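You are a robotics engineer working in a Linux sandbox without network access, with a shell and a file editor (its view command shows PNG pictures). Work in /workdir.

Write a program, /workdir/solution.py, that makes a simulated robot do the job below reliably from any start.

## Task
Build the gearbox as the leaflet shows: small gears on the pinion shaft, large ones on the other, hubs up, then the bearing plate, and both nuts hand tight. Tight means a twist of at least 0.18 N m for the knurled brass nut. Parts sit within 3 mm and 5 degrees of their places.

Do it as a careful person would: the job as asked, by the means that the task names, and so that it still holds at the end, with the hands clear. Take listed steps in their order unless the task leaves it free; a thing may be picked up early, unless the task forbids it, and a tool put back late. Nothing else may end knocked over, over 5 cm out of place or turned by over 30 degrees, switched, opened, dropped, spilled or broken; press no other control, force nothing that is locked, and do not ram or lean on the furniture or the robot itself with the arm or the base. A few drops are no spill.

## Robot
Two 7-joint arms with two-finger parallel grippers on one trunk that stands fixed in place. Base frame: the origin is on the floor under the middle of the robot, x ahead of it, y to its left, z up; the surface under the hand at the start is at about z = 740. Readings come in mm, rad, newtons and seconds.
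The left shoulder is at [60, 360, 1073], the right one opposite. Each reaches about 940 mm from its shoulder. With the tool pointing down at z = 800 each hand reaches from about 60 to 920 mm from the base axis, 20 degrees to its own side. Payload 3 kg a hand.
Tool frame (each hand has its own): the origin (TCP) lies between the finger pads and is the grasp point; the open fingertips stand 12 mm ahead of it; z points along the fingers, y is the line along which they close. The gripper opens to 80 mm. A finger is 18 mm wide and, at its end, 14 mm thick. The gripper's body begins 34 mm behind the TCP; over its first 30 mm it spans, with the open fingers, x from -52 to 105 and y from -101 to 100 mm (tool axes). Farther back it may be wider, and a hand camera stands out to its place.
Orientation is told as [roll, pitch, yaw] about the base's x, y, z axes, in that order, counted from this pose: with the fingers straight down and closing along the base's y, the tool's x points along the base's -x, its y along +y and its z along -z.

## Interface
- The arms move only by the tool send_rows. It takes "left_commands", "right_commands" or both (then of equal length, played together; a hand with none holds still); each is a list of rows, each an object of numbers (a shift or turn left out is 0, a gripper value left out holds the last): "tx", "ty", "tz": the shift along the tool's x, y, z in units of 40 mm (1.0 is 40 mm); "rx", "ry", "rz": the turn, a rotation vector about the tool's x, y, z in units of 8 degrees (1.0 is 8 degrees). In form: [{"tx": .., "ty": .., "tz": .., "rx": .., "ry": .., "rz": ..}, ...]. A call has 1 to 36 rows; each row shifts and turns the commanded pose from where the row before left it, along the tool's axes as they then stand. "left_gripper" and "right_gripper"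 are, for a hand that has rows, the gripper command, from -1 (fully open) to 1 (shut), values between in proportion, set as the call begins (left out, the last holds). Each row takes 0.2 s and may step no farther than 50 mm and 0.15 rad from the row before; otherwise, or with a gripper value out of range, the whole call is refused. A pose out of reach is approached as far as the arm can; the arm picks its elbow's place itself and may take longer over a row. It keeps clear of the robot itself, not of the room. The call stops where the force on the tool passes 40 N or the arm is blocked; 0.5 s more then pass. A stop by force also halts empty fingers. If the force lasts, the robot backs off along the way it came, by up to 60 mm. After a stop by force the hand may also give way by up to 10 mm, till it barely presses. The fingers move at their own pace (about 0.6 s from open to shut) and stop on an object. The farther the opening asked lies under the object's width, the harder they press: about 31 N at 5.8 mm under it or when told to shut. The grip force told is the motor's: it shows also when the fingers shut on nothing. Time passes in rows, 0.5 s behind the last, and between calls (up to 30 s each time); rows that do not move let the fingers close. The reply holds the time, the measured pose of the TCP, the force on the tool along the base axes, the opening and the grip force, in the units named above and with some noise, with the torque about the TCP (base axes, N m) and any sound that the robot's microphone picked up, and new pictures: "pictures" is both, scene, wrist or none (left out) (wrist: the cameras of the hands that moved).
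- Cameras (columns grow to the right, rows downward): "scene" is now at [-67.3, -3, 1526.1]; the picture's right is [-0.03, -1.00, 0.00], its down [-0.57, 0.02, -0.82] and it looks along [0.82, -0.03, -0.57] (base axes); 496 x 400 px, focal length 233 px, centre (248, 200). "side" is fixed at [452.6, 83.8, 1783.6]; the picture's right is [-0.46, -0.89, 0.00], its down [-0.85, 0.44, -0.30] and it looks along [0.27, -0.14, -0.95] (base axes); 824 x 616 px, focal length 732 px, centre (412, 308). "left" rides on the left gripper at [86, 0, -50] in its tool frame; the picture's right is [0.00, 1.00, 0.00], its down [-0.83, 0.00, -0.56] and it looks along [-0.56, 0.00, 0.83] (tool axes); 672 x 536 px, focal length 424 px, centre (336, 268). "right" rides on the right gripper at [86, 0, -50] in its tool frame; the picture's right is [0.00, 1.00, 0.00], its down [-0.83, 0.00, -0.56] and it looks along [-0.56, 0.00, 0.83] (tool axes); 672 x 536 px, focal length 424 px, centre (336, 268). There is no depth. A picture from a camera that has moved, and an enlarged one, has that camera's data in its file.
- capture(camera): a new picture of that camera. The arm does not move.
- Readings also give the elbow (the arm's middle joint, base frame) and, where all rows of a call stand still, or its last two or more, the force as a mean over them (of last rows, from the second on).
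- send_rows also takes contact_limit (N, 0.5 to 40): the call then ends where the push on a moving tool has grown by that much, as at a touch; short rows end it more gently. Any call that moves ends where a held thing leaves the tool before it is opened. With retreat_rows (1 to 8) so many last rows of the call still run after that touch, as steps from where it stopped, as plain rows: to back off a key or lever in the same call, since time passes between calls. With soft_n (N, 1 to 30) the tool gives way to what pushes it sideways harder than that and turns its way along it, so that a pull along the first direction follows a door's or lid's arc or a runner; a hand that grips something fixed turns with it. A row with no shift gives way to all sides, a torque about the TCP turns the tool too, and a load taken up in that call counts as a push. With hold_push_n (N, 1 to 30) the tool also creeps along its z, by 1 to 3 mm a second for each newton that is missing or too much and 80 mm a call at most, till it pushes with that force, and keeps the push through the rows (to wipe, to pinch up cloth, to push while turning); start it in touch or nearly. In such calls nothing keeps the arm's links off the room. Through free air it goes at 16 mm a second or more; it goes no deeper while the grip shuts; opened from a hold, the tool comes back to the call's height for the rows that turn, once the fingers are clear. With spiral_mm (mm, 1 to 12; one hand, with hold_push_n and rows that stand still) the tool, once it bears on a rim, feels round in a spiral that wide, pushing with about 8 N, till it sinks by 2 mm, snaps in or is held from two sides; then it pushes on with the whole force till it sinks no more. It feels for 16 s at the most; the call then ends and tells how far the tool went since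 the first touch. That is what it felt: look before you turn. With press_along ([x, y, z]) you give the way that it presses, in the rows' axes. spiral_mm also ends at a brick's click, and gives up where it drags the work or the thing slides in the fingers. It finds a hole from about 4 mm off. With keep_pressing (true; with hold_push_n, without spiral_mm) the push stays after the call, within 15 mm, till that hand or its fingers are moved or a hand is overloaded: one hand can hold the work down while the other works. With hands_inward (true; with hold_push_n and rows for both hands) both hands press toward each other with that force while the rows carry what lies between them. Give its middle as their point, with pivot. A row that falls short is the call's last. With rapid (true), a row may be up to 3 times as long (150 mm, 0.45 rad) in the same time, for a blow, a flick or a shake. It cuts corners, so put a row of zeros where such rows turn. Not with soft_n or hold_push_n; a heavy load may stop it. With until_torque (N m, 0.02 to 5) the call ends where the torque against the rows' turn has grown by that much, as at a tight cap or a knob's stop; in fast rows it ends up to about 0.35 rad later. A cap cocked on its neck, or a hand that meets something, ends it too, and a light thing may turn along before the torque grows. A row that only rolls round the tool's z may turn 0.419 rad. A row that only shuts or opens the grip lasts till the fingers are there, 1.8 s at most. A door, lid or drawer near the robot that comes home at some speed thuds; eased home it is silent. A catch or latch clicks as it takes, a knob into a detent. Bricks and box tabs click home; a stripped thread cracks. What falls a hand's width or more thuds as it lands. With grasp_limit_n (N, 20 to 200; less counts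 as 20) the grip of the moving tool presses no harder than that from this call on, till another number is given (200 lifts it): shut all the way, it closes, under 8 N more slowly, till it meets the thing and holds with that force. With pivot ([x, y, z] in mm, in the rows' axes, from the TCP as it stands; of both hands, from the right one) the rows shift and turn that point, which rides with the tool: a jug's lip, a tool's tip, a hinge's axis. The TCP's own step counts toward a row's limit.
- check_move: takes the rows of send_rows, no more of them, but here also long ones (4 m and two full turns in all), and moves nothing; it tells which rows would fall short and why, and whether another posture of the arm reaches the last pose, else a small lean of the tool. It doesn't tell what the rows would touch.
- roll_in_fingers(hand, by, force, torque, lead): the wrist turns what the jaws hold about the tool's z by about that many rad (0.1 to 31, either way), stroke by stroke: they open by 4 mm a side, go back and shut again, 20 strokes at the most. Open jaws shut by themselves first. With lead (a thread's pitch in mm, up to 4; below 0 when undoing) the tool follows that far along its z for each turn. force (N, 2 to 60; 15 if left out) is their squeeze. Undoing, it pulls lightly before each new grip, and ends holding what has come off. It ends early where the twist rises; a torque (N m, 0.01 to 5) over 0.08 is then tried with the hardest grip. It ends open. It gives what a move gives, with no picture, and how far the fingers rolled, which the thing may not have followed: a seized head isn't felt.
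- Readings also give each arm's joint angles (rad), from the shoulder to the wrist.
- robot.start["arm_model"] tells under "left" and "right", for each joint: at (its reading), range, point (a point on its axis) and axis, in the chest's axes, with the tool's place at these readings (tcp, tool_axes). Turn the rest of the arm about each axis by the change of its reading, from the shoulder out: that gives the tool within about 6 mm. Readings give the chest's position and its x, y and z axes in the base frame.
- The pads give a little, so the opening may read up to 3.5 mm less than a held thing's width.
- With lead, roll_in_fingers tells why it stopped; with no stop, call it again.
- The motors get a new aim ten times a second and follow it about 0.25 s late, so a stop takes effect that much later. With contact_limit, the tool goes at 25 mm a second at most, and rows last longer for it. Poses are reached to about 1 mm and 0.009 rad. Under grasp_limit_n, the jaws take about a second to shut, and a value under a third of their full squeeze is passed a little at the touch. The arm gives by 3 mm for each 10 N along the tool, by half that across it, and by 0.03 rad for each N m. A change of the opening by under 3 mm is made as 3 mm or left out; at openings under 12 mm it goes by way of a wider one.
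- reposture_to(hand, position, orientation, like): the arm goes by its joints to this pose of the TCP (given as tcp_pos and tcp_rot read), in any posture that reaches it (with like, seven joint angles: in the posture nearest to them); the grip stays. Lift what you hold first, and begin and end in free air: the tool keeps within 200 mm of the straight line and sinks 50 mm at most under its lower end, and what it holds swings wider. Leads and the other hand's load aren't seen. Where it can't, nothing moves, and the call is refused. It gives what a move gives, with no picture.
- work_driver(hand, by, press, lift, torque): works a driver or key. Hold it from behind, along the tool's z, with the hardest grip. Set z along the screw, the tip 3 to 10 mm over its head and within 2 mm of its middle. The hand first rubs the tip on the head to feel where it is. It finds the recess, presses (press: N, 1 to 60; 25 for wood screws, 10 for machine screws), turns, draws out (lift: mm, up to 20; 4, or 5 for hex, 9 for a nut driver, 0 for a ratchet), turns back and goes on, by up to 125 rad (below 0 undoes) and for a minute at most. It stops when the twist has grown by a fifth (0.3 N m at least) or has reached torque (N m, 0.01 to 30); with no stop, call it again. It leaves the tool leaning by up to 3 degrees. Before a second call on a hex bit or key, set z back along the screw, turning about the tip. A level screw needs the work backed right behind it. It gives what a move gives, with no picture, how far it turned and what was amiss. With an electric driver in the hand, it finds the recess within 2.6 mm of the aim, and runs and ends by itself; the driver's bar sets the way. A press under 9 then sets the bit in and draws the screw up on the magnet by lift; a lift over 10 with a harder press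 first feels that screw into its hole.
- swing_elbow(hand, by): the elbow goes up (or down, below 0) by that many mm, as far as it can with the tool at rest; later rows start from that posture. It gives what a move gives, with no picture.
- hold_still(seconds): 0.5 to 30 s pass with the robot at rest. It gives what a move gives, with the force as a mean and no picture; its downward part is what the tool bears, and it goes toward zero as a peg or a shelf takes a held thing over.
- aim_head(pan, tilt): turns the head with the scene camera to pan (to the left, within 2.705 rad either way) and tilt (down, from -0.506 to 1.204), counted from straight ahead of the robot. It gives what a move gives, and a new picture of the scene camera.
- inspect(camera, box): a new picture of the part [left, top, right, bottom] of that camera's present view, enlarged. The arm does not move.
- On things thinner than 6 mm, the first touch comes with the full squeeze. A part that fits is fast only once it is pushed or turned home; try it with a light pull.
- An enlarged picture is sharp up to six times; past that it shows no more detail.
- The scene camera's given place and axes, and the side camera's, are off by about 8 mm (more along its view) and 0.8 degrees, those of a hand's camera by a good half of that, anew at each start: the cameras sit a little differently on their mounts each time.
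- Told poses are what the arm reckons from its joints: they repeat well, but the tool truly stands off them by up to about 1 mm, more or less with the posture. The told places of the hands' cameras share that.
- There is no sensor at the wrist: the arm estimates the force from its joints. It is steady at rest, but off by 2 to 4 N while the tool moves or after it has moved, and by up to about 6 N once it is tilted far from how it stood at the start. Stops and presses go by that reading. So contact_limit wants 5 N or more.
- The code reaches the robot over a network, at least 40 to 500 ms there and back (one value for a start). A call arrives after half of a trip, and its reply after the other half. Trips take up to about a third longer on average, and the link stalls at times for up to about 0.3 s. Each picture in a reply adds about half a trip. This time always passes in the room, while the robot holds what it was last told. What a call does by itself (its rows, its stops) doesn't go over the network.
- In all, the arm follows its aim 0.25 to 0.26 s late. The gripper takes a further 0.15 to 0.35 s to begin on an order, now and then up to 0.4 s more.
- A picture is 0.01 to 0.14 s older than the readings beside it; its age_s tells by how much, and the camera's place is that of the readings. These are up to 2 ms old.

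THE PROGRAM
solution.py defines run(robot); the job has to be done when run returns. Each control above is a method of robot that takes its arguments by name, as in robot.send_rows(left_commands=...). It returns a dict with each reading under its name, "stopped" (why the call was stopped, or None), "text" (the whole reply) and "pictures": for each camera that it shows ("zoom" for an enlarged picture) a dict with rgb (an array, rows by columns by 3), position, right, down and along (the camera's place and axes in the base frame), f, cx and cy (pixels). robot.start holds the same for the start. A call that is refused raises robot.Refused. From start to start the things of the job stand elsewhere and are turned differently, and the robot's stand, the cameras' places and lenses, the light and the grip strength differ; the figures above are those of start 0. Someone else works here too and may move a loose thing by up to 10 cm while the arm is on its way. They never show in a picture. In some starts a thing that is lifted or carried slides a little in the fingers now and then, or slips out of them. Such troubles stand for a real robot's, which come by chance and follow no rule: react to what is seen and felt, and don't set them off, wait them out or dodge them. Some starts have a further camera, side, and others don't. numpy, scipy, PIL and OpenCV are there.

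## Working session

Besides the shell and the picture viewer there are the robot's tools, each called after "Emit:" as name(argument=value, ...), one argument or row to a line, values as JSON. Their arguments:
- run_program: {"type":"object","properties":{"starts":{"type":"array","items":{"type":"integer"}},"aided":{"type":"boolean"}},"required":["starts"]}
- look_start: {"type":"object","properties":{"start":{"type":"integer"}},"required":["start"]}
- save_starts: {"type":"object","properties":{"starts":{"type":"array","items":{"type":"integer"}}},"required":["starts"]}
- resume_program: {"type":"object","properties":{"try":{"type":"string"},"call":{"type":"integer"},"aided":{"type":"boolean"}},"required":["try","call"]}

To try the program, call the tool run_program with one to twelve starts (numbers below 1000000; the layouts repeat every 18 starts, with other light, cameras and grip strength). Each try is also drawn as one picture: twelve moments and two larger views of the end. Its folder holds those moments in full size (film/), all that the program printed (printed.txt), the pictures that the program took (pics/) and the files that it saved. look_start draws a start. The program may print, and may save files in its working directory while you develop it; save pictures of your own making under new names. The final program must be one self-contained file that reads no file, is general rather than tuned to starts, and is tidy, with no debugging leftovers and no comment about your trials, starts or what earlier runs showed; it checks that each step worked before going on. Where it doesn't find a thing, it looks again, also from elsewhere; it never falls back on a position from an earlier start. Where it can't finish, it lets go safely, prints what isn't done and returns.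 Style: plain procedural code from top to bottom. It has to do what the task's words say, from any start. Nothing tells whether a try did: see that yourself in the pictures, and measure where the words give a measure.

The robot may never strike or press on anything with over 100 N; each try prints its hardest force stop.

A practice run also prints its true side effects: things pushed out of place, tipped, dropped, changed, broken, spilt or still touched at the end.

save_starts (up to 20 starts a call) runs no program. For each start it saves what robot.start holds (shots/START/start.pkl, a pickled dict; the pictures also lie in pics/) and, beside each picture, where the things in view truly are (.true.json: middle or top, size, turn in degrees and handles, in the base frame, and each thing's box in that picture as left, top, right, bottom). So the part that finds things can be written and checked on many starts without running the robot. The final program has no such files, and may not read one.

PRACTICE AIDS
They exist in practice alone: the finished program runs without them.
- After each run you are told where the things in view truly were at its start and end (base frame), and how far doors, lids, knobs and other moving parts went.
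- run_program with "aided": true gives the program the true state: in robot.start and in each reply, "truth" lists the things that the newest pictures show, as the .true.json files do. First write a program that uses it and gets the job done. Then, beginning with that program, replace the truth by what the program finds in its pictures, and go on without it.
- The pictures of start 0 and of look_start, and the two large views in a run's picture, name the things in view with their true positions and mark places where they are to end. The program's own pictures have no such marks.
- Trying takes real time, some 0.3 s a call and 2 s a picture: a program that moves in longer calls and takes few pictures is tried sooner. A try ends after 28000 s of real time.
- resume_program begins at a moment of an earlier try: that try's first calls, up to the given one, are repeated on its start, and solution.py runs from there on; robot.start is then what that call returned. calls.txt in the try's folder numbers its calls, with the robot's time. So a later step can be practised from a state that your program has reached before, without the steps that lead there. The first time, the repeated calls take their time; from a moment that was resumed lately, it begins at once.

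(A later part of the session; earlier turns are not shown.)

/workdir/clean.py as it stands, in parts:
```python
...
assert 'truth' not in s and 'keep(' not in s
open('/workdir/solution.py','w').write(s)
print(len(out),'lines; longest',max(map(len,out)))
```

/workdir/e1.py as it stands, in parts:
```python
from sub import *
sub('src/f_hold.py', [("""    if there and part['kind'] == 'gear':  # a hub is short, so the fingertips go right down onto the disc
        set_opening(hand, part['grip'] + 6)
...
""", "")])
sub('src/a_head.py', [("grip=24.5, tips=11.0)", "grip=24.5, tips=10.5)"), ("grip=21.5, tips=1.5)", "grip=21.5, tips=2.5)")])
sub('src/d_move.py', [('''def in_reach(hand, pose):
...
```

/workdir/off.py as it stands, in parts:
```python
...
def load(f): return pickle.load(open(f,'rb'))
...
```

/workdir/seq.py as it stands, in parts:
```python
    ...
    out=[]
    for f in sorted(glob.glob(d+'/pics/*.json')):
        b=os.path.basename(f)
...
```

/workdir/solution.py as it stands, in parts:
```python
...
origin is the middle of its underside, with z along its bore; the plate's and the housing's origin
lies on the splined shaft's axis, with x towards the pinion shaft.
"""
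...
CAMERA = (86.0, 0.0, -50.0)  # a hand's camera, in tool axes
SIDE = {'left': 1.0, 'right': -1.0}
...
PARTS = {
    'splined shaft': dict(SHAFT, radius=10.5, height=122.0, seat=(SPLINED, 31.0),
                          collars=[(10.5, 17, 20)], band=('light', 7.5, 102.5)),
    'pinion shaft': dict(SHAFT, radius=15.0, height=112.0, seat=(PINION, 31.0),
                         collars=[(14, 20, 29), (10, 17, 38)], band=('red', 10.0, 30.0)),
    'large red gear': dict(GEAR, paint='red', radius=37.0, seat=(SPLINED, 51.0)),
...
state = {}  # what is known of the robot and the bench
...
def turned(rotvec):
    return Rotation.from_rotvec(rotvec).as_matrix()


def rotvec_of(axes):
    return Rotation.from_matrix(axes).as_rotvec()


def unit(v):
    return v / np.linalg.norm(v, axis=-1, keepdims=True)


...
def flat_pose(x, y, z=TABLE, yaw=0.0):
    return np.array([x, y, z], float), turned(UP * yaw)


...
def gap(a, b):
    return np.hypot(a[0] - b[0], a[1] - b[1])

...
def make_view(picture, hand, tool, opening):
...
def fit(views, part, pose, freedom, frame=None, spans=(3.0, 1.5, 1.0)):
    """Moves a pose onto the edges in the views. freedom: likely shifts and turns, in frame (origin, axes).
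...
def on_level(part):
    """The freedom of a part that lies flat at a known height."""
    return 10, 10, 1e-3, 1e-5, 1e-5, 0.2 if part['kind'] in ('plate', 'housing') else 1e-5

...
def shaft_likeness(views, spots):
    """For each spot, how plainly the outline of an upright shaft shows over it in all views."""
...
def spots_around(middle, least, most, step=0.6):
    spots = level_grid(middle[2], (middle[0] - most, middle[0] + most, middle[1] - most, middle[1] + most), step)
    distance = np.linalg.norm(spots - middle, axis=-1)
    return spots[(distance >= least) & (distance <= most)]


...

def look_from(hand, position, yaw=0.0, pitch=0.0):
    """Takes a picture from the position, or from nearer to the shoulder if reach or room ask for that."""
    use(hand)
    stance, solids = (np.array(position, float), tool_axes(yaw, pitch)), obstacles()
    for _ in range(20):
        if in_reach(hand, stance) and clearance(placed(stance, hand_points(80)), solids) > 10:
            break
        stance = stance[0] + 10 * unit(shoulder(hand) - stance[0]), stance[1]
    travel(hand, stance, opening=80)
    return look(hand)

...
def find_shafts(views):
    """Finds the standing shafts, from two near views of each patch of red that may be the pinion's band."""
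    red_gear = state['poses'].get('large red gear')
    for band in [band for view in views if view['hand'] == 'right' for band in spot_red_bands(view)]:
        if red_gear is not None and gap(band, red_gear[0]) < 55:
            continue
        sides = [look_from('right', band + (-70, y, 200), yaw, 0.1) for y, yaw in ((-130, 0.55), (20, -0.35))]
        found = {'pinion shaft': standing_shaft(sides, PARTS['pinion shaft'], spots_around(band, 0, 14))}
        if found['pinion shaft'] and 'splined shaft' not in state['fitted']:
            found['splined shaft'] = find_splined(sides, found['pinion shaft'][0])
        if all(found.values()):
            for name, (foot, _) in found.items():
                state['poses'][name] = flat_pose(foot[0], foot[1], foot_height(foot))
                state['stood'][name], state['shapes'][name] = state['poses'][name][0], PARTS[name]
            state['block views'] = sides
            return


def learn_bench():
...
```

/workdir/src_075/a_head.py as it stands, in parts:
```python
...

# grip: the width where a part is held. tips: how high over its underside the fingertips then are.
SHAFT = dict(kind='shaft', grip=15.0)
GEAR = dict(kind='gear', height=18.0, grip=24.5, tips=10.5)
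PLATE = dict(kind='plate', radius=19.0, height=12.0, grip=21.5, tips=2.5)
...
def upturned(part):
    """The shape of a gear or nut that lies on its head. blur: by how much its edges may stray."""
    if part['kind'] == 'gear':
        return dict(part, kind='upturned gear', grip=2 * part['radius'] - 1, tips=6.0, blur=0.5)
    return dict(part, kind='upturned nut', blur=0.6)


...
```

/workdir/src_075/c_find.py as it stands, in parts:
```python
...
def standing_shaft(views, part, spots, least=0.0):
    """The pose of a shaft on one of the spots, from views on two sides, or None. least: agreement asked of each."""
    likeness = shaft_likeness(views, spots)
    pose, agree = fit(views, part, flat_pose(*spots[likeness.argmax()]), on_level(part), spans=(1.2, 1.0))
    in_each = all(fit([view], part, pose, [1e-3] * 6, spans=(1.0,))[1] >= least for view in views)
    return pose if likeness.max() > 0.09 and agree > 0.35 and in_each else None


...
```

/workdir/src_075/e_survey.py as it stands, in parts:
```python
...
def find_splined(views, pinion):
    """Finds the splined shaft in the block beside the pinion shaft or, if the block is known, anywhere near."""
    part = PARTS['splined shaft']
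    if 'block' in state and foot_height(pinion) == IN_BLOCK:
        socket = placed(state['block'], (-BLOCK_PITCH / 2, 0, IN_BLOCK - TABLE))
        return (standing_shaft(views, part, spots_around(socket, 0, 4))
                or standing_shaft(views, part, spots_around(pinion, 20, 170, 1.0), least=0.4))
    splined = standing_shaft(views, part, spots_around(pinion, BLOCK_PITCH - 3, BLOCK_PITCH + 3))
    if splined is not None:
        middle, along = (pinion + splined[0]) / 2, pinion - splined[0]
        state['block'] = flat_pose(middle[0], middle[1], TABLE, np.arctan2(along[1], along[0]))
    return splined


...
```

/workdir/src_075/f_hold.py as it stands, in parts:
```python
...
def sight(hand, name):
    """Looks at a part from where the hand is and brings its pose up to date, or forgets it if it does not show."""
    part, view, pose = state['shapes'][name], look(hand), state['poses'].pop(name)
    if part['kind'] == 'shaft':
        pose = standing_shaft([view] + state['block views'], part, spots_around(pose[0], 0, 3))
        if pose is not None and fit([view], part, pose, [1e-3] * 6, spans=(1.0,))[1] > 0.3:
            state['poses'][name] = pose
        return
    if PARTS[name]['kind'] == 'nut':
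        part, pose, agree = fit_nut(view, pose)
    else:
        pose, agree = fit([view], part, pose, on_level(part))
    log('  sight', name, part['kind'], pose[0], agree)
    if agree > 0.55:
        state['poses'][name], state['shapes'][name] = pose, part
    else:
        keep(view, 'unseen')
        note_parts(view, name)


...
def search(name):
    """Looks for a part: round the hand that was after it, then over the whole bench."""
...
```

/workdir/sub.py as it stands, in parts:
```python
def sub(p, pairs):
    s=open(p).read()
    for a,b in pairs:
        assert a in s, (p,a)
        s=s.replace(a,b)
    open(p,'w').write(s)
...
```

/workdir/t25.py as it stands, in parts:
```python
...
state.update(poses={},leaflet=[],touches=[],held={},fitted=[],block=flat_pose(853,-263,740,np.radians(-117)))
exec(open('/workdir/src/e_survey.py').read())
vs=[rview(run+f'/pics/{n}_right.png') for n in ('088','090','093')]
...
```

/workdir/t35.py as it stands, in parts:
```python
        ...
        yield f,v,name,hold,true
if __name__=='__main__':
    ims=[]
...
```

View /workdir/pics/a.png

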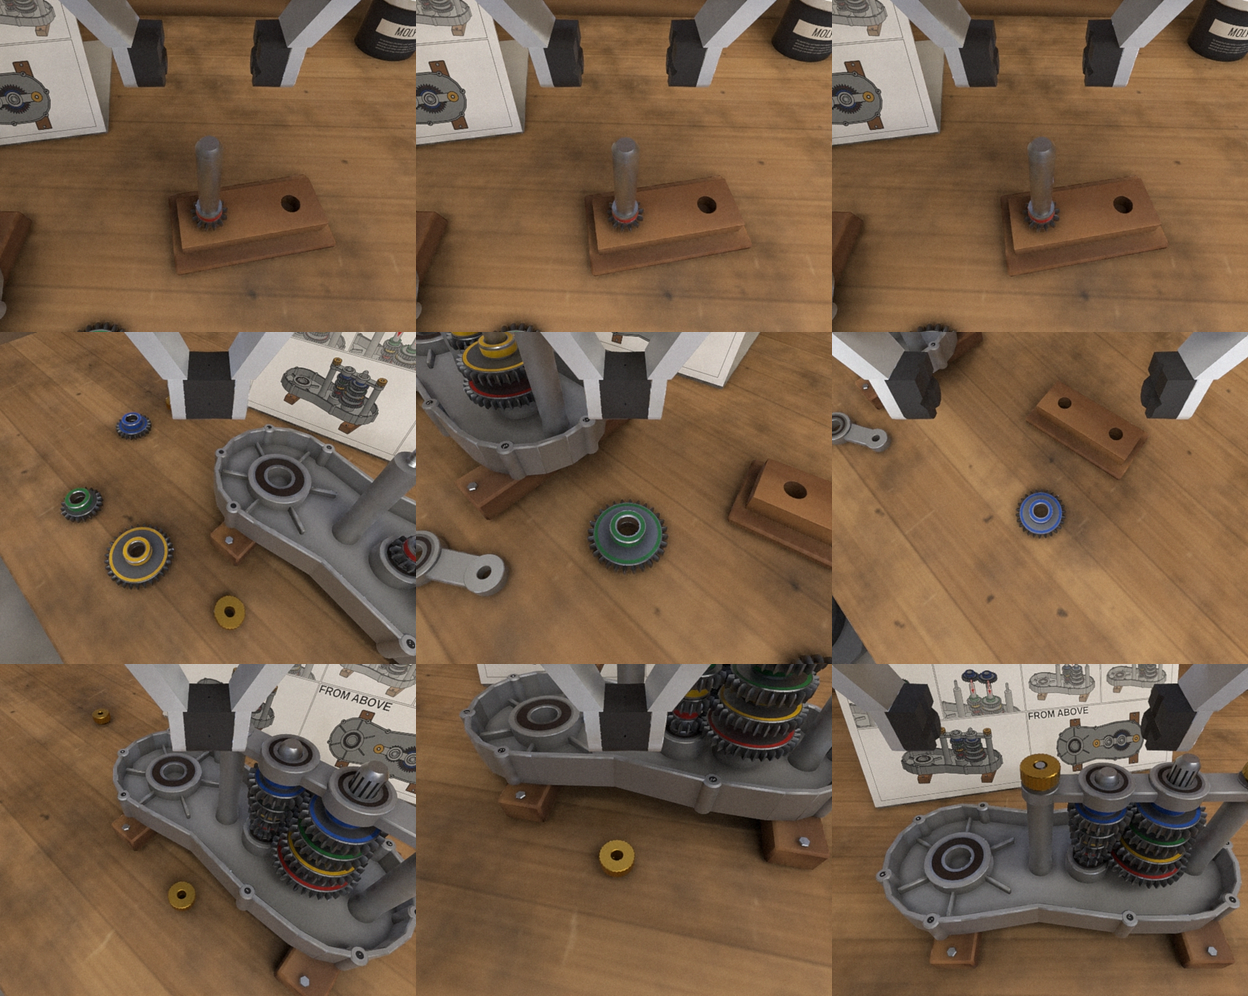

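```bash
cd /workdir; cat src/b_see.py; sed -n 135,153p src/c_find.py; cat t27.py | head -30
```

```text
# ---------------------------------------------------------------- pictures

def camera_of(view):
    """The camera's pose, with the error of its mount taken out."""
    mount = state['mount'][view['hand']]
    return combined(view['told'], (mount[:3], turned(mount[3:])))


def project(view, points):
    position, axes = camera_of(view)
    local = (points - position) @ axes
    return view['f'] * local[..., :2] / np.maximum(local[..., 2:], 1.0) + view['centre']


def make_view(picture, hand, tool, opening):
    axes = turned(rotvec_of(np.array([picture['right'], picture['down'], picture['along']], float).T))
    view = dict(hand=hand, tool=tool, opening=opening, rgb=picture['rgb'], f=picture['f'],
                told=(np.array(picture['position'], float), axes),
                centre=np.array([picture['cx'], picture['cy']]) - 0.5)
    develop(view)
    return view


def develop(view):
    """Adds maps of brightness and colour to a view. They are NaN where the fingers are."""
    smooth = cv2.GaussianBlur(view['rgb'].astype(np.float32), (0, 0), 0.7)
    log = np.log(smooth * state['gains'][view['hand']] + 12).astype(np.float32)
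    hidden = np.zeros(log.shape[:2], np.uint8)
    half = view['opening'] / 2
    for side in (-1, 1):
        corners = [(x, side * (half + y), z) for x in (-10.5, 10.5)
                   for y, z in ((-0.5, 13), (15, 13), (-0.5, -12), (18, -6), (34, -36), (12, -36))]
        outline = project(view, placed(view['tool'], corners)).round().astype(np.int32)
        cv2.fillConvexPoly(hidden, cv2.convexHull(outline), 1)
    log[hidden > 0] = np.nan
    redness = log[..., 0] - log[..., 1]
    warmth = (log[..., 0] + log[..., 1]) / 2 - log[..., 2]
    view['maps'] = dict(
        light=log.mean(axis=2),
        red=np.maximum(redness - 0.55 * abs(warmth), 0),
        green=np.maximum(-redness - 0.55 * abs(warmth), 0),
        yellow=np.maximum(warmth - 1.9 * abs(redness), 0),
        blue=np.maximum(-warmth, 0),
        grey=np.clip(1 - np.hypot(redness, warmth) / 0.5, 0, 1),
        not_wood=np.minimum(np.hypot(redness - 0.24, warmth - 0.46) / 0.35, 1))


def sample(view, feature, points):
    pixels = project(view, points)
    return ndimage.map_coordinates(view['maps'][feature], [pixels[..., 1], pixels[..., 0]], order=1, cval=np.nan)


def level_grid(z, box, step):
    x, y = np.meshgrid(np.arange(box[0], box[1], step), np.arange(box[2], box[3], step), indexing='ij')
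    return np.stack([x, y, np.full(x.shape, z)], axis=-1)


def from_above(view, feature, grid):
    pixels = project(view, grid).astype(np.float32)
    return cv2.remap(view['maps'][feature], pixels[..., 0], pixels[..., 1], cv2.INTER_LINEAR, borderValue=np.nan)


def ring_contrast(image, step, inner, outer, margin):
    """At every cell, by how much a ring around it stands out from what borders on the ring."""
    half = int((outer + margin) / step) + 1
    radius = np.hypot(*np.mgrid[-half:half + 1, -half:half + 1]) * step
    ring = (radius >= inner) & (radius <= outer)
    border = (radius >= inner - margin) & (radius <= outer + margin) & ~ring
    seen = np.isfinite(image).astype(np.float32)
    means = []
    for mask in (ring, border):
        kernel = (mask / mask.sum()).astype(np.float32)
        share = cv2.filter2D(seen, -1, kernel, borderType=cv2.BORDER_CONSTANT)
        total = cv2.filter2D(np.nan_to_num(image), -1, kernel, borderType=cv2.BORDER_CONSTANT)
        means.append(np.where(share > 0.6, total / np.maximum(share, 0.6), np.nan))
    return np.nan_to_num(means[0] - means[1])


def peaks(score, grid, least, count):
    tops = np.argwhere((score == ndimage.maximum_filter(score, 11)) & (score > least))
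    tops = sorted(map(tuple, tops), key=lambda cell: -score[cell])
    return [grid[cell] for cell in tops[:count]]


def mean_seen(values):
    seen = np.isfinite(values)
    return values[seen].mean() if seen.mean() > 0.4 else np.nan


# ---------------------------------------------------------------- fitting a part's edges

EDGE_STEP = 0.125
_REACH = np.arange(-3, 3.01, EDGE_STEP)
_RISE = _REACH * np.exp(-_REACH ** 2 / 0.6)
_RIDGE = (1 - _REACH ** 2 / 1.7) * np.exp(-_REACH ** 2 / 3.4)
_RIDGE -= _RIDGE.mean()
PROFILES = {name: 2 * k / abs(k).sum() for name, k in
            dict(rise=_RISE, fall=-_RISE, ridge=_RIDGE, trough=-_RIDGE).items()}


def rings_of(part):
    """The circles that show on a part: (feature, profile, least contrast, x of middle, radius, height)."""
    if part['kind'] == 'housing':
        return [('light', 'trough', 0.12, x, 12.86, BEARING_TOP) for x in (SPLINED, PINION)]
    if part['kind'] == 'plate':
        return ([('light', 'trough', 0.12, x, 12.5, 12.0) for x in (SPLINED, PINION)]
                + [('light', 'rise', 0.12, x, 4.4, 9.7) for x in STUDS])
    if part['kind'] == 'nut':
        return [('light', 'rise', 0.15, 0.0, 4.1, 13.4), ('yellow', 'fall', 0.08, 0.0, 12.4, 13.7)]
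    if part['kind'] == 'upturned nut':
        return [('light', 'rise', 0.15, 0.0, 4.4, 13.6)] + [('yellow', 'fall', 0.08, 0.0, 12.5, z) for z in (0.5, 9.7)]
    if part['kind'] == 'upturned gear':
        return [(('light', 'grey'), 'either', 0.15, 0.0, radius, 18.0) for radius in (8.2, part['radius'] - 4.7)]
    rings = [(part['paint'], 'rise', 0.04, 0.0, 9.15, 18.0), (part['paint'], 'fall', 0.04, 0.0, 11.9, 18.0)]
    if part['radius'] > 23:
        rings.append((part['paint'], 'ridge', 0.04, 0.0, part['radius'] - 7, 9.0))
    return rings


def outline_sides(towards_eye):
    """The directions from an upright shaft's axis to the two lines of its outline."""
    level = towards_eye * (1, 1, 0)
    along = 7.5 / np.linalg.norm(level, axis=-1, keepdims=True).clip(10)
    return [along * unit(level) + side * np.sqrt(1 - along ** 2) * np.cross(UP, unit(level)) for side in (-1, 1)]


def marks_of(part, eye):
    """Edge points that show from eye, in the part's frame: (feature, profile, least, points, normals, tangents)."""
    if part['kind'] == 'shaft':
        heights = np.linspace(38, part['height'] - 9, 30)[:, None] * UP
        return [(('light', 'grey'), 'either', 0.05, heights + 7.5 * side, np.tile(side, (30, 1)), np.tile(UP, (30, 1)))
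                for side in outline_sides(eye)]
    marks = []
    for feature, profile, least, x, radius, height in rings_of(part):
        normals = circle(int(24 + 1.5 * radius))
        points = normals * radius + (x, 0, height)
        shows = np.ones(len(points), bool)
        if part['kind'] in ('nut', 'upturned nut') and profile == 'fall':
            shows = (((eye - points) * normals).sum(axis=1) < 0) == (height > 1)
        if height < 10 and part['kind'] in ('gear', 'upturned nut'):  # the hub or collar hides some of the ring
            for level in (part['height'] - 4, part['height']):
                passing = points + (eye - points) * (level - height) / (eye[2] - height)
                shows &= np.hypot(passing[:, 0], passing[:, 1]) > (14.5 if part['kind'] == 'gear' else 9.5)
        marks.append((feature, profile, least, points[shows], normals[shows], np.cross(UP, normals[shows])))
    return marks


def profile_response(lines, profile):
    return np.lib.stride_tricks.sliding_window_view(lines, len(_REACH), axis=1) @ PROFILES[profile]


def seen_edges(view, part, pose, span):
    """Looks across each expected edge point for the real edge.

    Gives the points, the normals of the planes through the camera and the real edges, and the points'
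    distances from those planes (NaN where no edge shows).
    """
    eye = camera_of(view)[0]
    offsets = np.arange(-span - 3, span + 3.01, EDGE_STEP)
    rim = len(_REACH) // 2
    found = []
    for feature, profile, least, points, normals, tangents in marks_of(part, placed(inverted(pose), eye)):
        points, normals, tangents = placed(pose, points), normals @ pose[1].T, tangents @ pose[1].T
        lines = points[:, None] + normals[:, None] * offsets[:, None]
        if profile == 'either':
            response = sum(abs(profile_response(sample(view, f, lines), 'rise')) for f in feature)
        else:
            response = profile_response(sample(view, feature, lines), profile)
        in_view = np.isfinite(response[:, response.shape[1] // 2])
        response = np.nan_to_num(response)
        real = points + normals * offsets[rim + response.argmax(axis=1), None]
        planes = unit(np.cross(real - eye, tangents))
        misses = np.where(response.max(axis=1) > least, ((points - real) * planes).sum(axis=1), np.nan)
        found.append((points[in_view], planes[in_view], misses[in_view]))
    return [np.concatenate(column) for column in zip(*found)]


def robust_step(slopes, misses, freedom, drift, scale):
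    """The change that brings the misses to zero, heedless of outliers; freedom bounds drift + change."""
    use = np.isfinite(misses)
    slopes, misses = slopes[use], misses[use]
    prior = np.diag(1 / np.asarray(freedom, float) ** 2)
    change = np.zeros(len(freedom))
    for _ in range(8):
        weights = 1 / (1 + ((misses + slopes @ change) / scale) ** 2) / 0.4 ** 2
        change = -np.linalg.solve(slopes.T @ (slopes * weights[:, None]) + prior,
                                  slopes.T @ (weights * misses) + prior @ drift)
    return change


def fit(views, part, pose, freedom, frame=None, spans=(3.0, 1.5, 1.0)):
    """Moves a pose onto the edges in the views. freedom: likely shifts and turns, in frame (origin, axes).

    Gives the pose and the share of the edge points in view that agree with it.
    """
    origin, axes = frame or (pose[0], np.eye(3))
    drift, agree = np.zeros(6), 0.0
    for span in spans:
        points, planes, misses = map(np.concatenate, zip(*[seen_edges(view, part, pose, span) for view in views]))
        if np.isfinite(misses).sum() < 12:
            return pose, 0.0
        slopes = np.hstack([planes @ axes, np.cross(points - origin, planes) @ axes])
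        change = robust_step(slopes, misses, freedom, drift, span / 4)
        drift += change
        turn = turned(axes @ change[3:])
        pose = origin + turn @ (pose[0] - origin) + axes @ change[:3], turn @ pose[1]
        origin = origin + axes @ change[:3]
        pixel = np.linalg.norm(pose[0] - camera_of(views[0])[0]) / views[0]['f']
        agree = (abs(np.nan_to_num(misses + slopes @ change, nan=9.0)) < part.get('blur', 0.15) + pixel / 2).mean()
    return pose, agree


def on_level(part):
    """The freedom of a part that lies flat at a known height."""
    return 10, 10, 1e-3, 1e-5, 1e-5, 0.2 if part['kind'] in ('plate', 'housing') else 1e-5

                best, least = pose, dark
    return best


def shaft_likeness(views, spots):
    """For each spot, how plainly the outline of an upright shaft shows over it in all views."""
    heights = np.linspace(TABLE + 48, TABLE + 108, 9)[:, None, None] * UP
    scores = []
    for view in views:
        edges = []
        for side in outline_sides(camera_of(view)[0] - spots):
            inside, outside = (spots * (1, 1, 0) + heights + side * radius for radius in (6.3, 8.7))
            step = sum(abs(sample(view, f, inside) - sample(view, f, outside)) for f in ('light', 'grey'))
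            edges.append(np.minimum(step, 0.3))
        scores.append(np.nan_to_num(np.minimum(*edges), nan=0.03).mean(axis=0))
    return np.sqrt(scores).mean(axis=0) ** 2


def standing_shaft(views, part, spots, least=0.0):
import sys
exec(open('/workdir/off.py').read())
for f in ('d_move','e_survey','f_hold','g_fit'): exec(open(f'/workdir/src/{f}.py').read())
log=lambda *a:None
def kv(f):
    d=load(f);state.update(mount=d['mount'],gains=d['gains'],housing=d['housing'],poses=dict(d['poses']),leaflet=d['leaflet'],shapes=d['shapes'],touches=[],held={},fitted=d['fitted'],sockets=d['sockets'])
    if d['block'] is not None: state['block']=d['block']
    d['rgb']=cv2.imdecode(d['rgb'],1);develop(d);return d
```

```bash
cd /workdir; cat > t40.py <<'EOF'
import sys,json,glob,os,pickle
src=open('/workdir/solution.py').read()
exec(src)
from PIL import Image
def loadv(f,opening=80):
    j=json.load(open(f)); hand='right' if 'right' in os.path.basename(f) else 'left'
    j['rgb']=np.array(Image.open(f[:-5]+'.png').convert('RGB'))
    r,dn,a=(np.array(j[k]) for k in('right','down','along'))
    x=-0.83*dn-0.56*a; z=-0.56*dn+0.83*a
    axes=turned(rotvec_of(np.array([unit(x),unit(r),unit(z)]).T))
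    return make_view(j,hand,(np.array(j['position'])-axes@np.array(CAMERA),axes),opening)
def replay(d):
    files=[f for f in sorted(glob.glob(d+'/pics/*.json')) if not os.path.basename(f).startswith('000') and 'true' not in f and 'scene' not in f]
    state.clear(); state.update(aim={},held={},poses={},shapes=dict(PARTS),stood={},fitted=[],leaflet=[],touches=[],mount={h:np.zeros(6) for h in SIDE},gains={h:np.ones(3) for h in SIDE})
    globals()['look_from']=lambda *a,**k: loadv(files.pop(0))
    learn_bench()
    return files
if __name__=='__main__':
  for d in sys.argv[1:]:
    files=replay(d); out=[]
    for name in ('splined shaft','pinion shaft'):
        if name not in state['poses']: print(d,'no',name); continue
        part=PARTS[name]; p0=state['poses'][name]; bv=state['block views']
        o=[ 'B %.2f %.2f'%(shaft_likeness(bv,spots_around(p0[0],0,3)).max(),fit(bv,part,p0,on_level(part),spans=(1.2,1.0))[1])]
        for f in files[:22]:
            v=loadv(f,33)
            h=v['tool'][0][2]-(748+part['height']-17)
            if gap(v['tool'][0],p0[0])<5 and (abs(h-70)<2.5 or abs(h-40)<2):
                views=[v]+bv; spots=spots_around(p0[0],0,3); lk=shaft_likeness(views,spots)
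                pose,ag=fit(views,part,flat_pose(*spots[lk.argmax()]),on_level(part),spans=(1.2,1.0))
                o.append('h%d lk%.2f all%.2f one%.2f'%(round(h,-1),lk.max(),ag,fit([v],part,pose,[1e-3]*6,spans=(1.0,))[1]))
        out.append(name[:3]+' '+' | '.join(o))
    print(d[-3:],'  ;; '.join(out),flush=True)
EOF
(python t40.py runs/075_start14* runs/075_start150 runs/075_start151 > o1.txt 2>&1 &  python t40.py runs/075_start15[2-7] > o2.txt 2>&1; wait); cat o1.txt o2.txt
```

```text
146 spl B 0.26 0.60 | h70 lk0.24 all0.45 one0.45 | h40 lk0.25 all0.51 one0.65  ;; pin B 0.27 0.62 | h70 lk0.24 all0.48 one0.35 | h40 lk0.25 all0.48 one0.33
147 spl B 0.24 0.57 | h70 lk0.22 all0.44 one0.47 | h40 lk0.23 all0.47 one0.58  ;; pin B 0.26 0.56 | h70 lk0.25 all0.41 one0.27 | h70 lk0.25 all0.46 one0.37 | h40 lk0.24 all0.41 one0.52
148 spl B 0.25 0.62 | h70 lk0.22 all0.58 one0.70 | h40 lk0.22 all0.49 one0.72  ;; pin B 0.29 0.64 | h70 lk0.28 all0.58 one0.52 | h40 lk0.28 all0.57 one0.63
149 spl B 0.28 0.82 | h70 lk0.26 all0.83 one0.95 | h40 lk0.26 all0.81 one0.97  ;; pin B 0.29 0.94 | h70 lk0.28 all0.84 one0.85 | h40 lk0.28 all0.81 one0.80
150 spl B 0.26 0.72 | h70 lk0.25 all0.59 one0.82 | h40 lk0.24 all0.52 one0.85  ;; pin B 0.30 0.76 | h70 lk0.28 all0.52 one0.48 | h40 lk0.29 all0.57 one0.53
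151 spl B 0.26 0.62 | h70 lk0.25 all0.52 one0.57 | h40 lk0.25 all0.40 one0.58  ;; pin B 0.26 0.53 | h70 lk0.24 all0.34 one0.32 | h70 lk0.24 all0.41 one0.30 | h70 lk0.23 all0.42 one0.45 | h40 lk0.23 all0.33 one0.43
152 spl B 0.27 0.58 | h70 lk0.24 all0.69 one0.93 | h40 lk0.25 all0.68 one0.87  ;; pin B 0.29 0.77 | h70 lk0.28 all0.68 one0.73 | h40 lk0.28 all0.65 one0.82
153 spl B 0.28 0.61 | h70 lk0.26 all0.64 one0.77 | h40 lk0.26 all0.66 one0.83  ;; pin B 0.29 0.79 | h70 lk0.27 all0.61 one0.48 | h40 lk0.27 all0.61 one0.57
154 spl B 0.28 0.78 | h70 lk0.26 all0.67 one0.88 | h40 lk0.25 all0.63 one0.88  ;; pin B 0.28 0.90 | h70 lk0.27 all0.81 one0.80 | h40 lk0.28 all0.74 one0.72
155 spl B 0.24 0.76 | h70 lk0.22 all0.68 one0.63  ;; pin B 0.30 0.83 | h70 lk0.24 all0.68 one0.63 | h40 lk0.27 all0.57 one0.58
156 spl B 0.25 0.67 | h70 lk0.23 all0.64 one0.80 | h40 lk0.23 all0.54 one0.78  ;; pin B 0.30 0.77 | h70 lk0.29 all0.68 one0.55 | h40 lk0.29 all0.64 one0.58
157 spl B 0.26 0.63 | h70 lk0.23 all0.58 one0.68 | h40 lk0.23 all0.56 one0.58  ;; pin B 0.24 0.89 | h70 lk0.25 all0.79 one0.85 | h40 lk0.26 all0.79 one0.93
```

```bash
cd /workdir; ls -d runs/*_start1[0-9][0-9] | sed 's/runs.//' | tr '\n' ' '; cat > t41.py <<'EOF'
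from t40 import *
import t40
rng=np.random.default_rng(0)
R=[]
def feats(v,bv,part,p):
    o=[]
    views=[v]+bv; spots=spots_around(p,0,3); lk=shaft_likeness(views,spots)
    o.append(lk.max())
    for blur in (0.15,0.3,0.45):
        pt=dict(part,blur=blur)
        pose,ag=fit(views,pt,flat_pose(*spots[lk.argmax()]),on_level(part),spans=(1.2,1.0))
        o+= [ag,fit([v],pt,pose,[1e-3]*6,spans=(1.0,))[1]]
    o.append(shaft_likeness([v],pose[0][None])[0])
    return o
for d in sys.argv[2:]:
    try: files=replay(d)
    except Exception as e: print(d,e); continue
    vs=[loadv(f,33) for f in files[:16]]
    for name in ('splined shaft','pinion shaft'):
        if name not in state['poses']: print(d,'no',name); continue
        part=PARTS[name]; p0=state['poses'][name]; bv=state['block views']
        for v in vs:
            h=v['tool'][0][2]-(748+part['height']-17)
            if gap(v['tool'][0],p0[0])<5 and (abs(h-70)<2.5 or abs(h-40)<2):
                R.append((d,name,'true',feats(v,bv,part,p0[0])))
                if name[0]=='p' and h>60 and 'splined shaft' in state['poses']:   # the splined shaft is gone, but shows in the block views
                    R.append((d,name,'gone',feats(v,bv,PARTS['splined shaft'],state['poses']['splined shaft'][0])))
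                for k in range(4):
                    a=rng.uniform(0,6.3); p=p0[0]+rng.uniform(20,45)*np.array([np.cos(a),np.sin(a),0])
                    if abs(p[1]-p0[0][1])>17: R.append((d,name,'false',feats(v,bv,part,p)))
pickle.dump(R,open(sys.argv[1],'wb'))
EOF
(python t41.py r1.pkl runs/075_start1* > o1.txt 2>&1 &  python t41.py r2.pkl runs/070_start1* > o2.txt 2>&1; wait); cat o1.txt o2.txt; cat > t42.py <<'EOF'
import pickle,numpy as np,sys
np.set_printoptions(precision=2,suppress=True,linewidth=200)
R=sum((pickle.load(open(f,'rb')) for f in sys.argv[1:]),[])
print('lk all15 one15 all30 one30 all45 one45 lk1')
for k in ('true','gone','false'):
    A=np.array([r[3] for r in R if r[2]==k]); print(k,len(A)); print(np.percentile(A,[0,2,10,50,90,98,100],axis=0))
EOF
python t42.py r1.pkl r2.pkl
```

```text
027_start100 027_start101 027_start102 027_start103 027_start104 027_start105 027_start106 027_start107 027_start108 027_start109 029_start110 029_start111 029_start112 029_start113 029_start114 029_start115 029_start116 029_start117 029_start118 029_start119 029_start120 029_start121 030_start112 031_start111 031_start112 031_start116 032_start112 033_start112 034_start112 035_start112 036_start112 037_start112 038_start112 039_start112 040_start111 041_start111 042_start111 043_start111 044_start111 045_start111 046_start111 047_start111 048_start111 049_start111 050_start111 051_start111 052_start111 052_start112 052_start116 060_start116 061_start122 061_start123 061_start124 061_start125 061_start126 061_start127 061_start128 061_start129 061_start130 061_start131 061_start132 061_start133 062_start116 062_start128 063_start128 064_start128 070_start134 070_start135 070_start136 070_start137 070_start138 070_start139 070_start140 070_start141 070_start142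 070_start143 070_start144 070_start145 071_start142 071_start145 073_start142 073_start145 074_start145 075_start146 075_start147 075_start148 075_start149 075_start150 075_start151 075_start152 075_start153 075_start154 075_start155 075_start156 075_start157 lk all15 one15 all30 one30 all45 one45 lk1
true 94
[[0.19 0.31 0.27 0.44 0.35 0.51 0.4  0.13]
 [0.21 0.34 0.31 0.49 0.37 0.6  0.45 0.15]
 [0.22 0.43 0.38 0.56 0.54 0.64 0.62 0.17]
 [0.25 0.58 0.62 0.7  0.73 0.8  0.78 0.22]
 [0.28 0.72 0.86 0.82 0.9  0.89 0.92 0.27]
 [0.29 0.81 0.94 0.91 0.95 0.92 0.95 0.28]
 [0.29 0.84 0.97 0.92 0.97 0.94 1.   0.3 ]]
gone 27
[[0.12 0.3  0.   0.33 0.   0.37 0.   0.01]
 [0.13 0.31 0.   0.34 0.   0.38 0.   0.01]
 [0.14 0.32 0.   0.38 0.   0.44 0.   0.01]
 [0.15 0.39 0.   0.46 0.   0.54 0.   0.02]
 [0.16 0.48 0.11 0.56 0.13 0.62 0.16 0.03]
 [0.16 0.57 0.15 0.64 0.19 0.66 0.23 0.03]
 [0.17 0.58 0.18 0.66 0.23 0.68 0.28 0.03]]
false 216
[[0.01 0.   0.   0.   0.   0.   0.   0.01]
 [0.02 0.01 0.   0.01 0.   0.01 0.   0.01]
 [0.02 0.06 0.   0.08 0.   0.09 0.   0.01]
 [0.03 0.16 0.05 0.18 0.07 0.21 0.1  0.02]
 [0.07 0.24 0.22 0.28 0.25 0.32 0.29 0.05]
 [0.09 0.31 0.32 0.37 0.38 0.4  0.45 0.08]
 [0.14 0.37 0.47 0.45 0.5  0.5  0.52 0.16]]
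```

```bash
cd /workdir; cat > t43.py <<'EOF'
from t40 import *
for d in sys.argv[1:]:
    try: files=replay(d)
    except Exception as e: print(d,e); continue
    if 'splined shaft' not in state['poses']: print(d,'none'); continue
    bv=state['block views']; part=PARTS['splined shaft']; pin=state['poses']['pinion shaft'][0]; spl=state['poses']['splined shaft'][0]
    spots=spots_around(pin,20,170,1.0); lk=shaft_likeness(bv,spots); o=[]
    far=np.hypot(*(spots-spl)[:,:2].T)>15
    for m in (~far,far):
        k=np.argmax(lk*m); s='lk%.2f'%lk[k]
        for blur in (0.15,0.4):
            pt=dict(part,blur=blur)
            pose,ag=fit(bv,pt,flat_pose(*spots[k]),on_level(part),spans=(1.2,1.0))
            s+=' a%.2f e%.2f'%(ag,min(fit([v],pt,pose,[1e-3]*6,spans=(1.0,))[1] for v in bv))
        o.append(s+' l1 %.2f'%min(shaft_likeness([v],pose[0][None])[0] for v in bv))
    print(d[-3:],' | '.join(o),flush=True)
EOF
(python t43.py runs/075_start1* > o1.txt 2>&1 &  python t43.py runs/070_start1* > o2.txt 2>&1; wait); cat o1.txt o2.txt
```

```text
146 lk0.26 a0.50 e0.47 a0.62 e0.60 l1 0.23 | lk0.21 a0.27 e0.18 a0.44 e0.32 l1 0.13
147 lk0.23 a0.62 e0.60 a0.73 e0.72 l1 0.18 | lk0.18 a0.41 e0.40 a0.53 e0.52 l1 0.08
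148 lk0.24 a0.59 e0.38 a0.72 e0.57 l1 0.19 | lk0.21 a0.28 e0.18 a0.51 e0.40 l1 0.11
149 lk0.27 a0.80 e0.77 a0.88 e0.80 l1 0.24 | lk0.18 a0.68 e0.55 a0.78 e0.58 l1 0.08
150 lk0.26 a0.72 e0.63 a0.83 e0.85 l1 0.22 | lk0.19 a0.24 e0.16 a0.35 e0.23 l1 0.14
151 lk0.25 a0.62 e0.50 a0.66 e0.50 l1 0.24 | lk0.18 a0.27 e0.20 a0.38 e0.32 l1 0.09
152 lk0.26 a0.66 e0.60 a0.83 e0.82 l1 0.23 | lk0.18 a0.26 e0.17 a0.45 e0.28 l1 0.15
153 lk0.27 a0.62 e0.52 a0.85 e0.78 l1 0.24 | lk0.21 a0.39 e0.28 a0.53 e0.37 l1 0.17
154 lk0.28 a0.82 e0.72 a0.93 e0.87 l1 0.23 | lk0.14 a0.68 e0.52 a0.72 e0.52 l1 0.04
155 lk0.23 a0.78 e0.72 a0.93 e0.92 l1 0.19 | lk0.24 a0.27 e0.18 a0.39 e0.33 l1 0.18
156 lk0.24 a0.69 e0.60 a0.82 e0.73 l1 0.19 | lk0.18 a0.26 e0.18 a0.38 e0.25 l1 0.16
157 lk0.24 a0.66 e0.58 a0.82 e0.82 l1 0.22 | lk0.18 a0.48 e0.48 a0.53 e0.50 l1 0.09
134 lk0.24 a0.50 e0.50 a0.71 e0.72 l1 0.19 | lk0.18 a0.20 e0.08 a0.39 e0.20 l1 0.10
135 lk0.26 a0.58 e0.53 a0.86 e0.85 l1 0.23 | lk0.22 a0.28 e0.25 a0.48 e0.38 l1 0.13
136 lk0.26 a0.62 e0.50 a0.71 e0.77 l1 0.24 | lk0.14 a0.23 e0.07 a0.27 e0.15 l1 0.06
137 lk0.25 a0.49 e0.52 a0.78 e0.75 l1 0.20 | lk0.22 a0.21 e0.12 a0.40 e0.28 l1 0.20
138 lk0.25 a0.66 e0.65 a0.81 e0.72 l1 0.20 | lk0.16 a0.31 e0.24 a0.44 e0.33 l1 0.14
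139 lk0.20 a0.47 e0.45 a0.60 e0.58 l1 0.15 | lk0.15 a0.43 e0.42 a0.51 e0.48 l1 0.07
140 lk0.25 a0.69 e0.58 a0.85 e0.73 l1 0.21 | lk0.20 a0.47 e0.35 a0.57 e0.48 l1 0.13
141 lk0.26 a0.62 e0.47 a0.77 e0.75 l1 0.24 | lk0.20 a0.31 e0.16 a0.37 e0.29 l1 0.09
142 lk0.27 a0.77 e0.65 a0.92 e0.88 l1 0.24 | lk0.16 a0.68 e0.47 a0.69 e0.50 l1 0.06
143 lk0.27 a0.49 e0.48 a0.57 e0.55 l1 0.23 | lk0.20 a0.37 e0.32 a0.52 e0.47 l1 0.10
144 lk0.24 a0.78 e0.78 a0.93 e0.92 l1 0.19 | lk0.21 a0.31 e0.12 a0.46 e0.22 l1 0.18
145 lk0.23 a0.55 e0.32 a0.56 e0.33 l1 0.21 | lk0.25 a0.33 e0.27 a0.44 e0.35 l1 0.23
```

```bash
cd /workdir; cat > e2.py <<'EOF'
from sub import *
sub('src/a_head.py', [("# grip: the width where a part is held. tips: how high over its underside the fingertips then are.\nSHAFT = dict(kind='shaft', grip=15.0)",
"# grip: the width where a part is held. tips: how high over its underside the fingertips then are.\n# blur: by how much its edges may stray in a picture.\nSHAFT = dict(kind='shaft', grip=15.0, blur=0.45)"),
('"""The shape of a gear or nut that lies on its head. blur: by how much its edges may stray."""', '"""The shape of a gear or nut that lies on its head."""')])
sub('src/c_find.py', [("or None. least: agreement asked of each.", "or None. least: likeness asked of each."),
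("""    in_each = all(fit([view], part, pose, [1e-3] * 6, spans=(1.0,))[1] >= least for view in views)
    return pose if likeness.max() > 0.09 and agree > 0.35 and in_each else None""",
"""    in_each = all(shaft_likeness([view], pose[0][None])[0] >= least for view in views)
    return pose if likeness.max() > 0.09 and agree > 0.42 and in_each else None""")])
sub('src/e_survey.py', [("least=0.4))", "least=0.14))")])
sub('src/f_hold.py', [("fit([view], part, pose, [1e-3] * 6, spans=(1.0,))[1] > 0.3:", "shaft_likeness([view], pose[0][None])[0] > 0.07:")])
EOF
python e2.py; grep -n "blur" src/*.py | cut -c1-170; sed -n 1,135p src/c_find.py
```

```text
src/a_head.py:28:# blur: by how much its edges may stray in a picture.
src/a_head.py:29:SHAFT = dict(kind='shaft', grip=15.0, blur=0.45)
src/a_head.py:60:        return dict(part, kind='upturned gear', grip=2 * part['radius'] - 1, tips=6.0, blur=0.5)
src/a_head.py:61:    return dict(part, kind='upturned nut', blur=0.6)
src/b_see.py:210:        agree = (abs(np.nan_to_num(misses + slopes @ change, nan=9.0)) < part.get('blur', 0.15) + pixel / 2).mean()

# ---------------------------------------------------------------- finding things on the bench

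def ring_mean(view, feature, pose, radius, height, x=0.0):
    return mean_seen(sample(view, feature, placed(pose, circle(36) * radius + (x, 0, height))))


def gear_likeness(view, part, pose):
    """How well the gear's size and painted ring suit what lies at the pose."""
    radius, paint = part['radius'], part['paint']
    size = ring_mean(view, 'not_wood', pose, radius - 4.5, 7) - ring_mean(view, 'not_wood', pose, radius + 3.5, 3)
    if radius < 23:
        return size
    beside = ring_mean(view, paint, pose, radius - 3.5, 8)
    ring = (ring_mean(view, paint, pose, radius - 7, 9) - beside) / max(ring_mean(view, paint, pose, 10.5, 18), 0.1)
    return size + 0.5 * min(ring, 1.0) - 0.15


def hub_contrast(view, paint, grid, step):
    return ring_contrast(np.minimum(from_above(view, paint, grid), 0.4), step, 9.1, 12.0, 2.5)


def spot_gears(view, box, paint):
    grid, found = level_grid(TABLE + 18, box, 1.0), []
    for spot in peaks(hub_contrast(view, paint, grid, 1.0), grid, 0.04, 5):
        pose = flat_pose(spot[0], spot[1])
        likeness, name = max((np.nan_to_num(gear_likeness(view, part, pose)), name)
                             for name, part in PARTS.items() if part.get('paint') == paint)
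        if likeness > 0.3 and not ring_mean(view, paint, pose, 6.0, 18) > 0.6 * ring_mean(view, paint, pose, 10.5, 18):
            pose, agree = fit([view], PARTS[name], pose, on_level(PARTS[name]))
            if agree > 0.55:
                found.append((name, PARTS[name], pose, agree))
    return found


def radial_range(view, pose, ways, radii, height):
    """By how much the brightness typically varies across a ring-shaped face, along the given ways out."""
    values = sample(view, 'light', placed(pose, ways[:, None] * radii[:, None] + height * UP))
    return np.median(np.nan_to_num(np.ptp(values, axis=1)))


def near_side(view, pose, count, least):
    """Those of count ways out from a part's axis that face the camera, with a cosine over least."""
    return circle(count)[circle(count) @ unit(placed(inverted(pose), camera_of(view)[0]) * (1, 1, 0)) > least]


def fit_nut(view, pose):
    """Fits a nut that lies either way up. Gives its shape, its pose and the agreement."""
    upright, over = (fit([view], part, pose, on_level(part)) for part in (NUT, upturned(NUT)))
    collar = radial_range(view, over[0], near_side(view, pose, 36, 0.5), np.linspace(7, 11, 9), NUT['height']) > 0.33
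    return (upturned(NUT), *over) if collar and over[1] > upright[1] + 0.1 else (NUT, *upright)


def spot_nuts(view, box):
    grid = level_grid(TABLE + 14, box, 1.0)
    brass = ring_contrast(np.minimum(from_above(view, 'yellow', grid), 0.4), 1.0, 5.0, 12.0, 4.0)
    hole = -ring_contrast(from_above(view, 'light', grid), 1.0, 0.0, 3.5, 5.0)
    found = []
    for spot in peaks(brass.clip(0) * hole.clip(0), grid, 0.02, 5):
        part, pose, agree = fit_nut(view, flat_pose(spot[0], spot[1]))
        radii = (7, 10) if part is NUT else (6, 8)
        face = sample(view, 'yellow', placed(pose, np.vstack([circle(24) * radius + 14 * UP for radius in radii])))
        if agree > 0.5 and mean_seen(face) > 0.12 and (face < 0.3 * mean_seen(face)).mean() < 0.1:
            found.append(('nut', part, pose, agree))
    return found


def spot_upturned_gear(view, box, name):
    """A gear on its head shows no paint, only a plain grey disc within its teeth."""
    part = upturned(PARTS[name])
    grid = level_grid(TABLE + 16, box, 1.0)
    contrast = ring_contrast(from_above(view, 'not_wood', grid), 1.0, 0.0, part['radius'], 6.0)
    found = []
    for spot in peaks(contrast, grid, 0.25, 8):
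        pose, agree = fit([view], part, flat_pose(spot[0], spot[1]), on_level(part), spans=(4.0, 2.0, 1.0))
        plain = (radial_range(view, pose, circle(36), np.linspace(10, part['radius'] - 6.5, 6), 18) < 0.15
                 and ring_mean(view, 'grey', pose, 10.5, 18) > 0.7)
        if plain and agree > 0.65 and clearance(placed(pose, circle(8) * part['radius'] / 2), obstacles()) > -3:
            found.append((name, part, pose, agree))
    return found


def seal_pairs(view, box, z):
    """Poses of two dark seal rings that lie as far apart as the shafts, taken both ways round."""
    grid = level_grid(z, box, 1.0)
    spots = peaks(-ring_contrast(from_above(view, 'light', grid), 1.0, 11.2, 14.2, 2.5), grid, 0.15, 10)
    return [(a[0], a[1], np.arctan2(b[1] - a[1], b[0] - a[0]))
            for a in spots for b in spots if abs(gap(a, b) - PINION) < 5.5]


def spot_plate(view, box):
    found = []
    for x, y, yaw in seal_pairs(view, box, TABLE + 12):
        pose, agree = fit([view], PLATE, flat_pose(x, y, TABLE, yaw), on_level(PLATE))
        holes = [ring_mean(view, 'light', pose, 7.0, 10, stud) - ring_mean(view, 'light', pose, 2.5, 10, stud)
                 for stud in STUDS]
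        if agree > 0.6 and mean_seen(np.array(holes)) > 0.25:
            found.append(('bearing plate', PLATE, pose, agree))
    return found


def spot_loose_parts(view, sought=None):
    """The gears, nuts and plate that lie flat on the bench where the view is steep and whole enough to trust.

    Gives (name, shape, pose) for each, the surest first. The sought gear is also looked for on its head.
    """
    eye = camera_of(view)[0]
    reach = 1.35 * (eye[2] - TABLE)
    box = (max(BENCH[0] - 30, eye[0] - reach - 60), min(BENCH[1], eye[0] + reach + 60),
           max(BENCH[2], eye[1] - reach - 60), min(BENCH[3], eye[1] + reach + 60))
    if box[1] - box[0] < 60 or box[3] - box[2] < 60:
        return []
    found = spot_nuts(view, box) + spot_plate(view, box)
    for paint in ('red', 'yellow', 'green', 'blue'):
        found += spot_gears(view, box, paint)
    if sought is not None and PARTS[sought]['kind'] == 'gear' and all(name != sought for name, *_ in found):
        found += [(name, part, pose, 0.0) for name, part, pose, _ in spot_upturned_gear(view, box, sought)]
    sure = []
    for name, part, pose, _ in sorted(found, key=lambda spotted: -spotted[3]):
        whole = np.isfinite(sample(view, 'light', placed(pose, circle(16) * 13 + part['height'] * UP))).all()
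        if whole and gap(pose[0], eye) < reach and all(gap(pose[0], other[0]) > 20 for _, _, other in sure):
            sure.append((name, part, pose))
    return sure


def spot_housing(view):
    """The housing is where two seal rings stand in line with the wide dark ring of the big bearing."""
    best, least = None, 0.35
    for x, y, yaw in seal_pairs(view, BENCH, TABLE + BEARING_TOP):
        pose = flat_pose(x, y, TABLE, yaw)
        for shift in level_grid(0.0, (-16, 17, -8, 9), 4.0).reshape(-1, 3):
            moved = placed(pose, shift), pose[1]
            dark = ring_mean(view, 'light', moved, 28, 43, 168) - ring_mean(view, 'light', moved, 19, 43, 168)
            if dark > least and ring_mean(view, 'grey', moved, 45, 20, 168) > 0.5:
                best, least = pose, dark
```

```bash
cd /workdir; cat > t44.py <<'EOF'
import glob,re,collections,numpy as np
D=collections.defaultdict(list)
for f in sorted(glob.glob('runs/0[2-9]*/log.txt')):
    for l in open(f):
        m=re.search(r'  sight (.*?) (gear|nut|plate|upturned \w+) \[.*?\] ([\d.]+)',l)
        if m: D['sight '+m[2]].append((float(m[3]),f[5:17]))
        m=re.search(r'  hold (.*?) \[.*?\] was \[.*?\] ([\d.]+)',l)
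        if m: D['hold '+m[1].split()[-1]].append((float(m[2]),f[5:17]))
        m=re.search(r'  seated (.*?) ([\d.]+) (-?[\d.]+)',l)
        if m: D['seated '+' '.join(m[1].split()[::2] if 'gear' in m[1] else m[1].split()[-1:])].append((float(m[2]),f[5:17]))
        m=re.search(r'calibrate (\w+) .* ([\d.]+)$',l)
        if m: D['cal '+m[1]].append((float(m[2]),f[5:17]))
for k,v in sorted(D.items()):
    a=np.array([x for x,_ in v]); print(k,len(a),len({s.split('start')[1].strip('/lo') for _,s in v}),np.percentile(a,[0,1,3,10,50]).round(2),[(x,s) for x,s in sorted(v) if 0.3<x<0.66][:6])
EOF
python t44.py
```

```text
cal left 97 28 [0.97 0.98 1.   1.   1.  ] []
cal right 97 28 [0.98 0.98 1.   1.   1.  ] []
hold gear 826 23 [0.   0.89 0.93 0.98 1.  ] [(0.516, '067_start2/l'), (0.578, '022_start19/')]
hold nut 194 16 [0.17 0.36 0.42 0.57 0.93] [(0.341, '065_start4/l'), (0.357, '065_start1/l'), (0.366, '062_start128'), (0.366, '065_start4/l'), (0.381, '023_start19/'), (0.429, '023_start19/')]
hold plate 137 17 [0.65 0.68 0.71 0.76 0.92] [(0.654, '065_start1/l')]
seated large gear 124 22 [0.  0.  0.  0.  0.8] [(0.313, '058_start2/l'), (0.313, '058_start3/l'), (0.354, '058_start2/l')]
seated nut 42 10 [0.27 0.27 0.27 0.46 0.65] [(0.442, '052_start112'), (0.462, '020_start24/'), (0.462, '062_start116'), (0.481, '023_start19/'), (0.519, '052_start116'), (0.558, '020_start24/')]
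seated plate 22 11 [0.17 0.17 0.17 0.18 0.55] [(0.507, '062_start116'), (0.542, '022_start19/'), (0.549, '020_start13/'), (0.549, '031_start116'), (0.549, '059_start0/l'), (0.549, '062_start128')]
seated small gear 80 19 [0.   0.   0.   0.36 0.72] [(0.359, '059_start3/l'), (0.359, '059_start3/l'), (0.359, '059_start3/l'), (0.462, '059_start3/l'), (0.462, '059_start3/l'), (0.487, '059_start3/l')]
sight gear 1015 23 [0.  0.  0.2 0.8 1. ] [(0.308, '068_start3/l'), (0.308, '068_start3/l'), (0.308, '068_start3/l'), (0.321, '068_start3/l'), (0.321, '068_start9/l'), (0.321, '069_start3/l')]
sight nut 307 16 [0.   0.   0.   0.45 0.91] [(0.377, '022_start19/'), (0.377, '022_start19/'), (0.396, '022_start19/'), (0.396, '022_start19/'), (0.415, '065_start5/l'), (0.472, '065_start5/l')]
sight plate 181 17 [0.07 0.61 0.75 0.79 0.92] []
sight upturned gear 61 11 [0.57 0.58 0.61 0.73 0.78] [(0.569, '060_start5/l'), (0.593, '067_start2/l'), (0.62, '067_start2/l')]
sight upturned nut 14 5 [0.71 0.73 0.79 0.92 0.96] []
```

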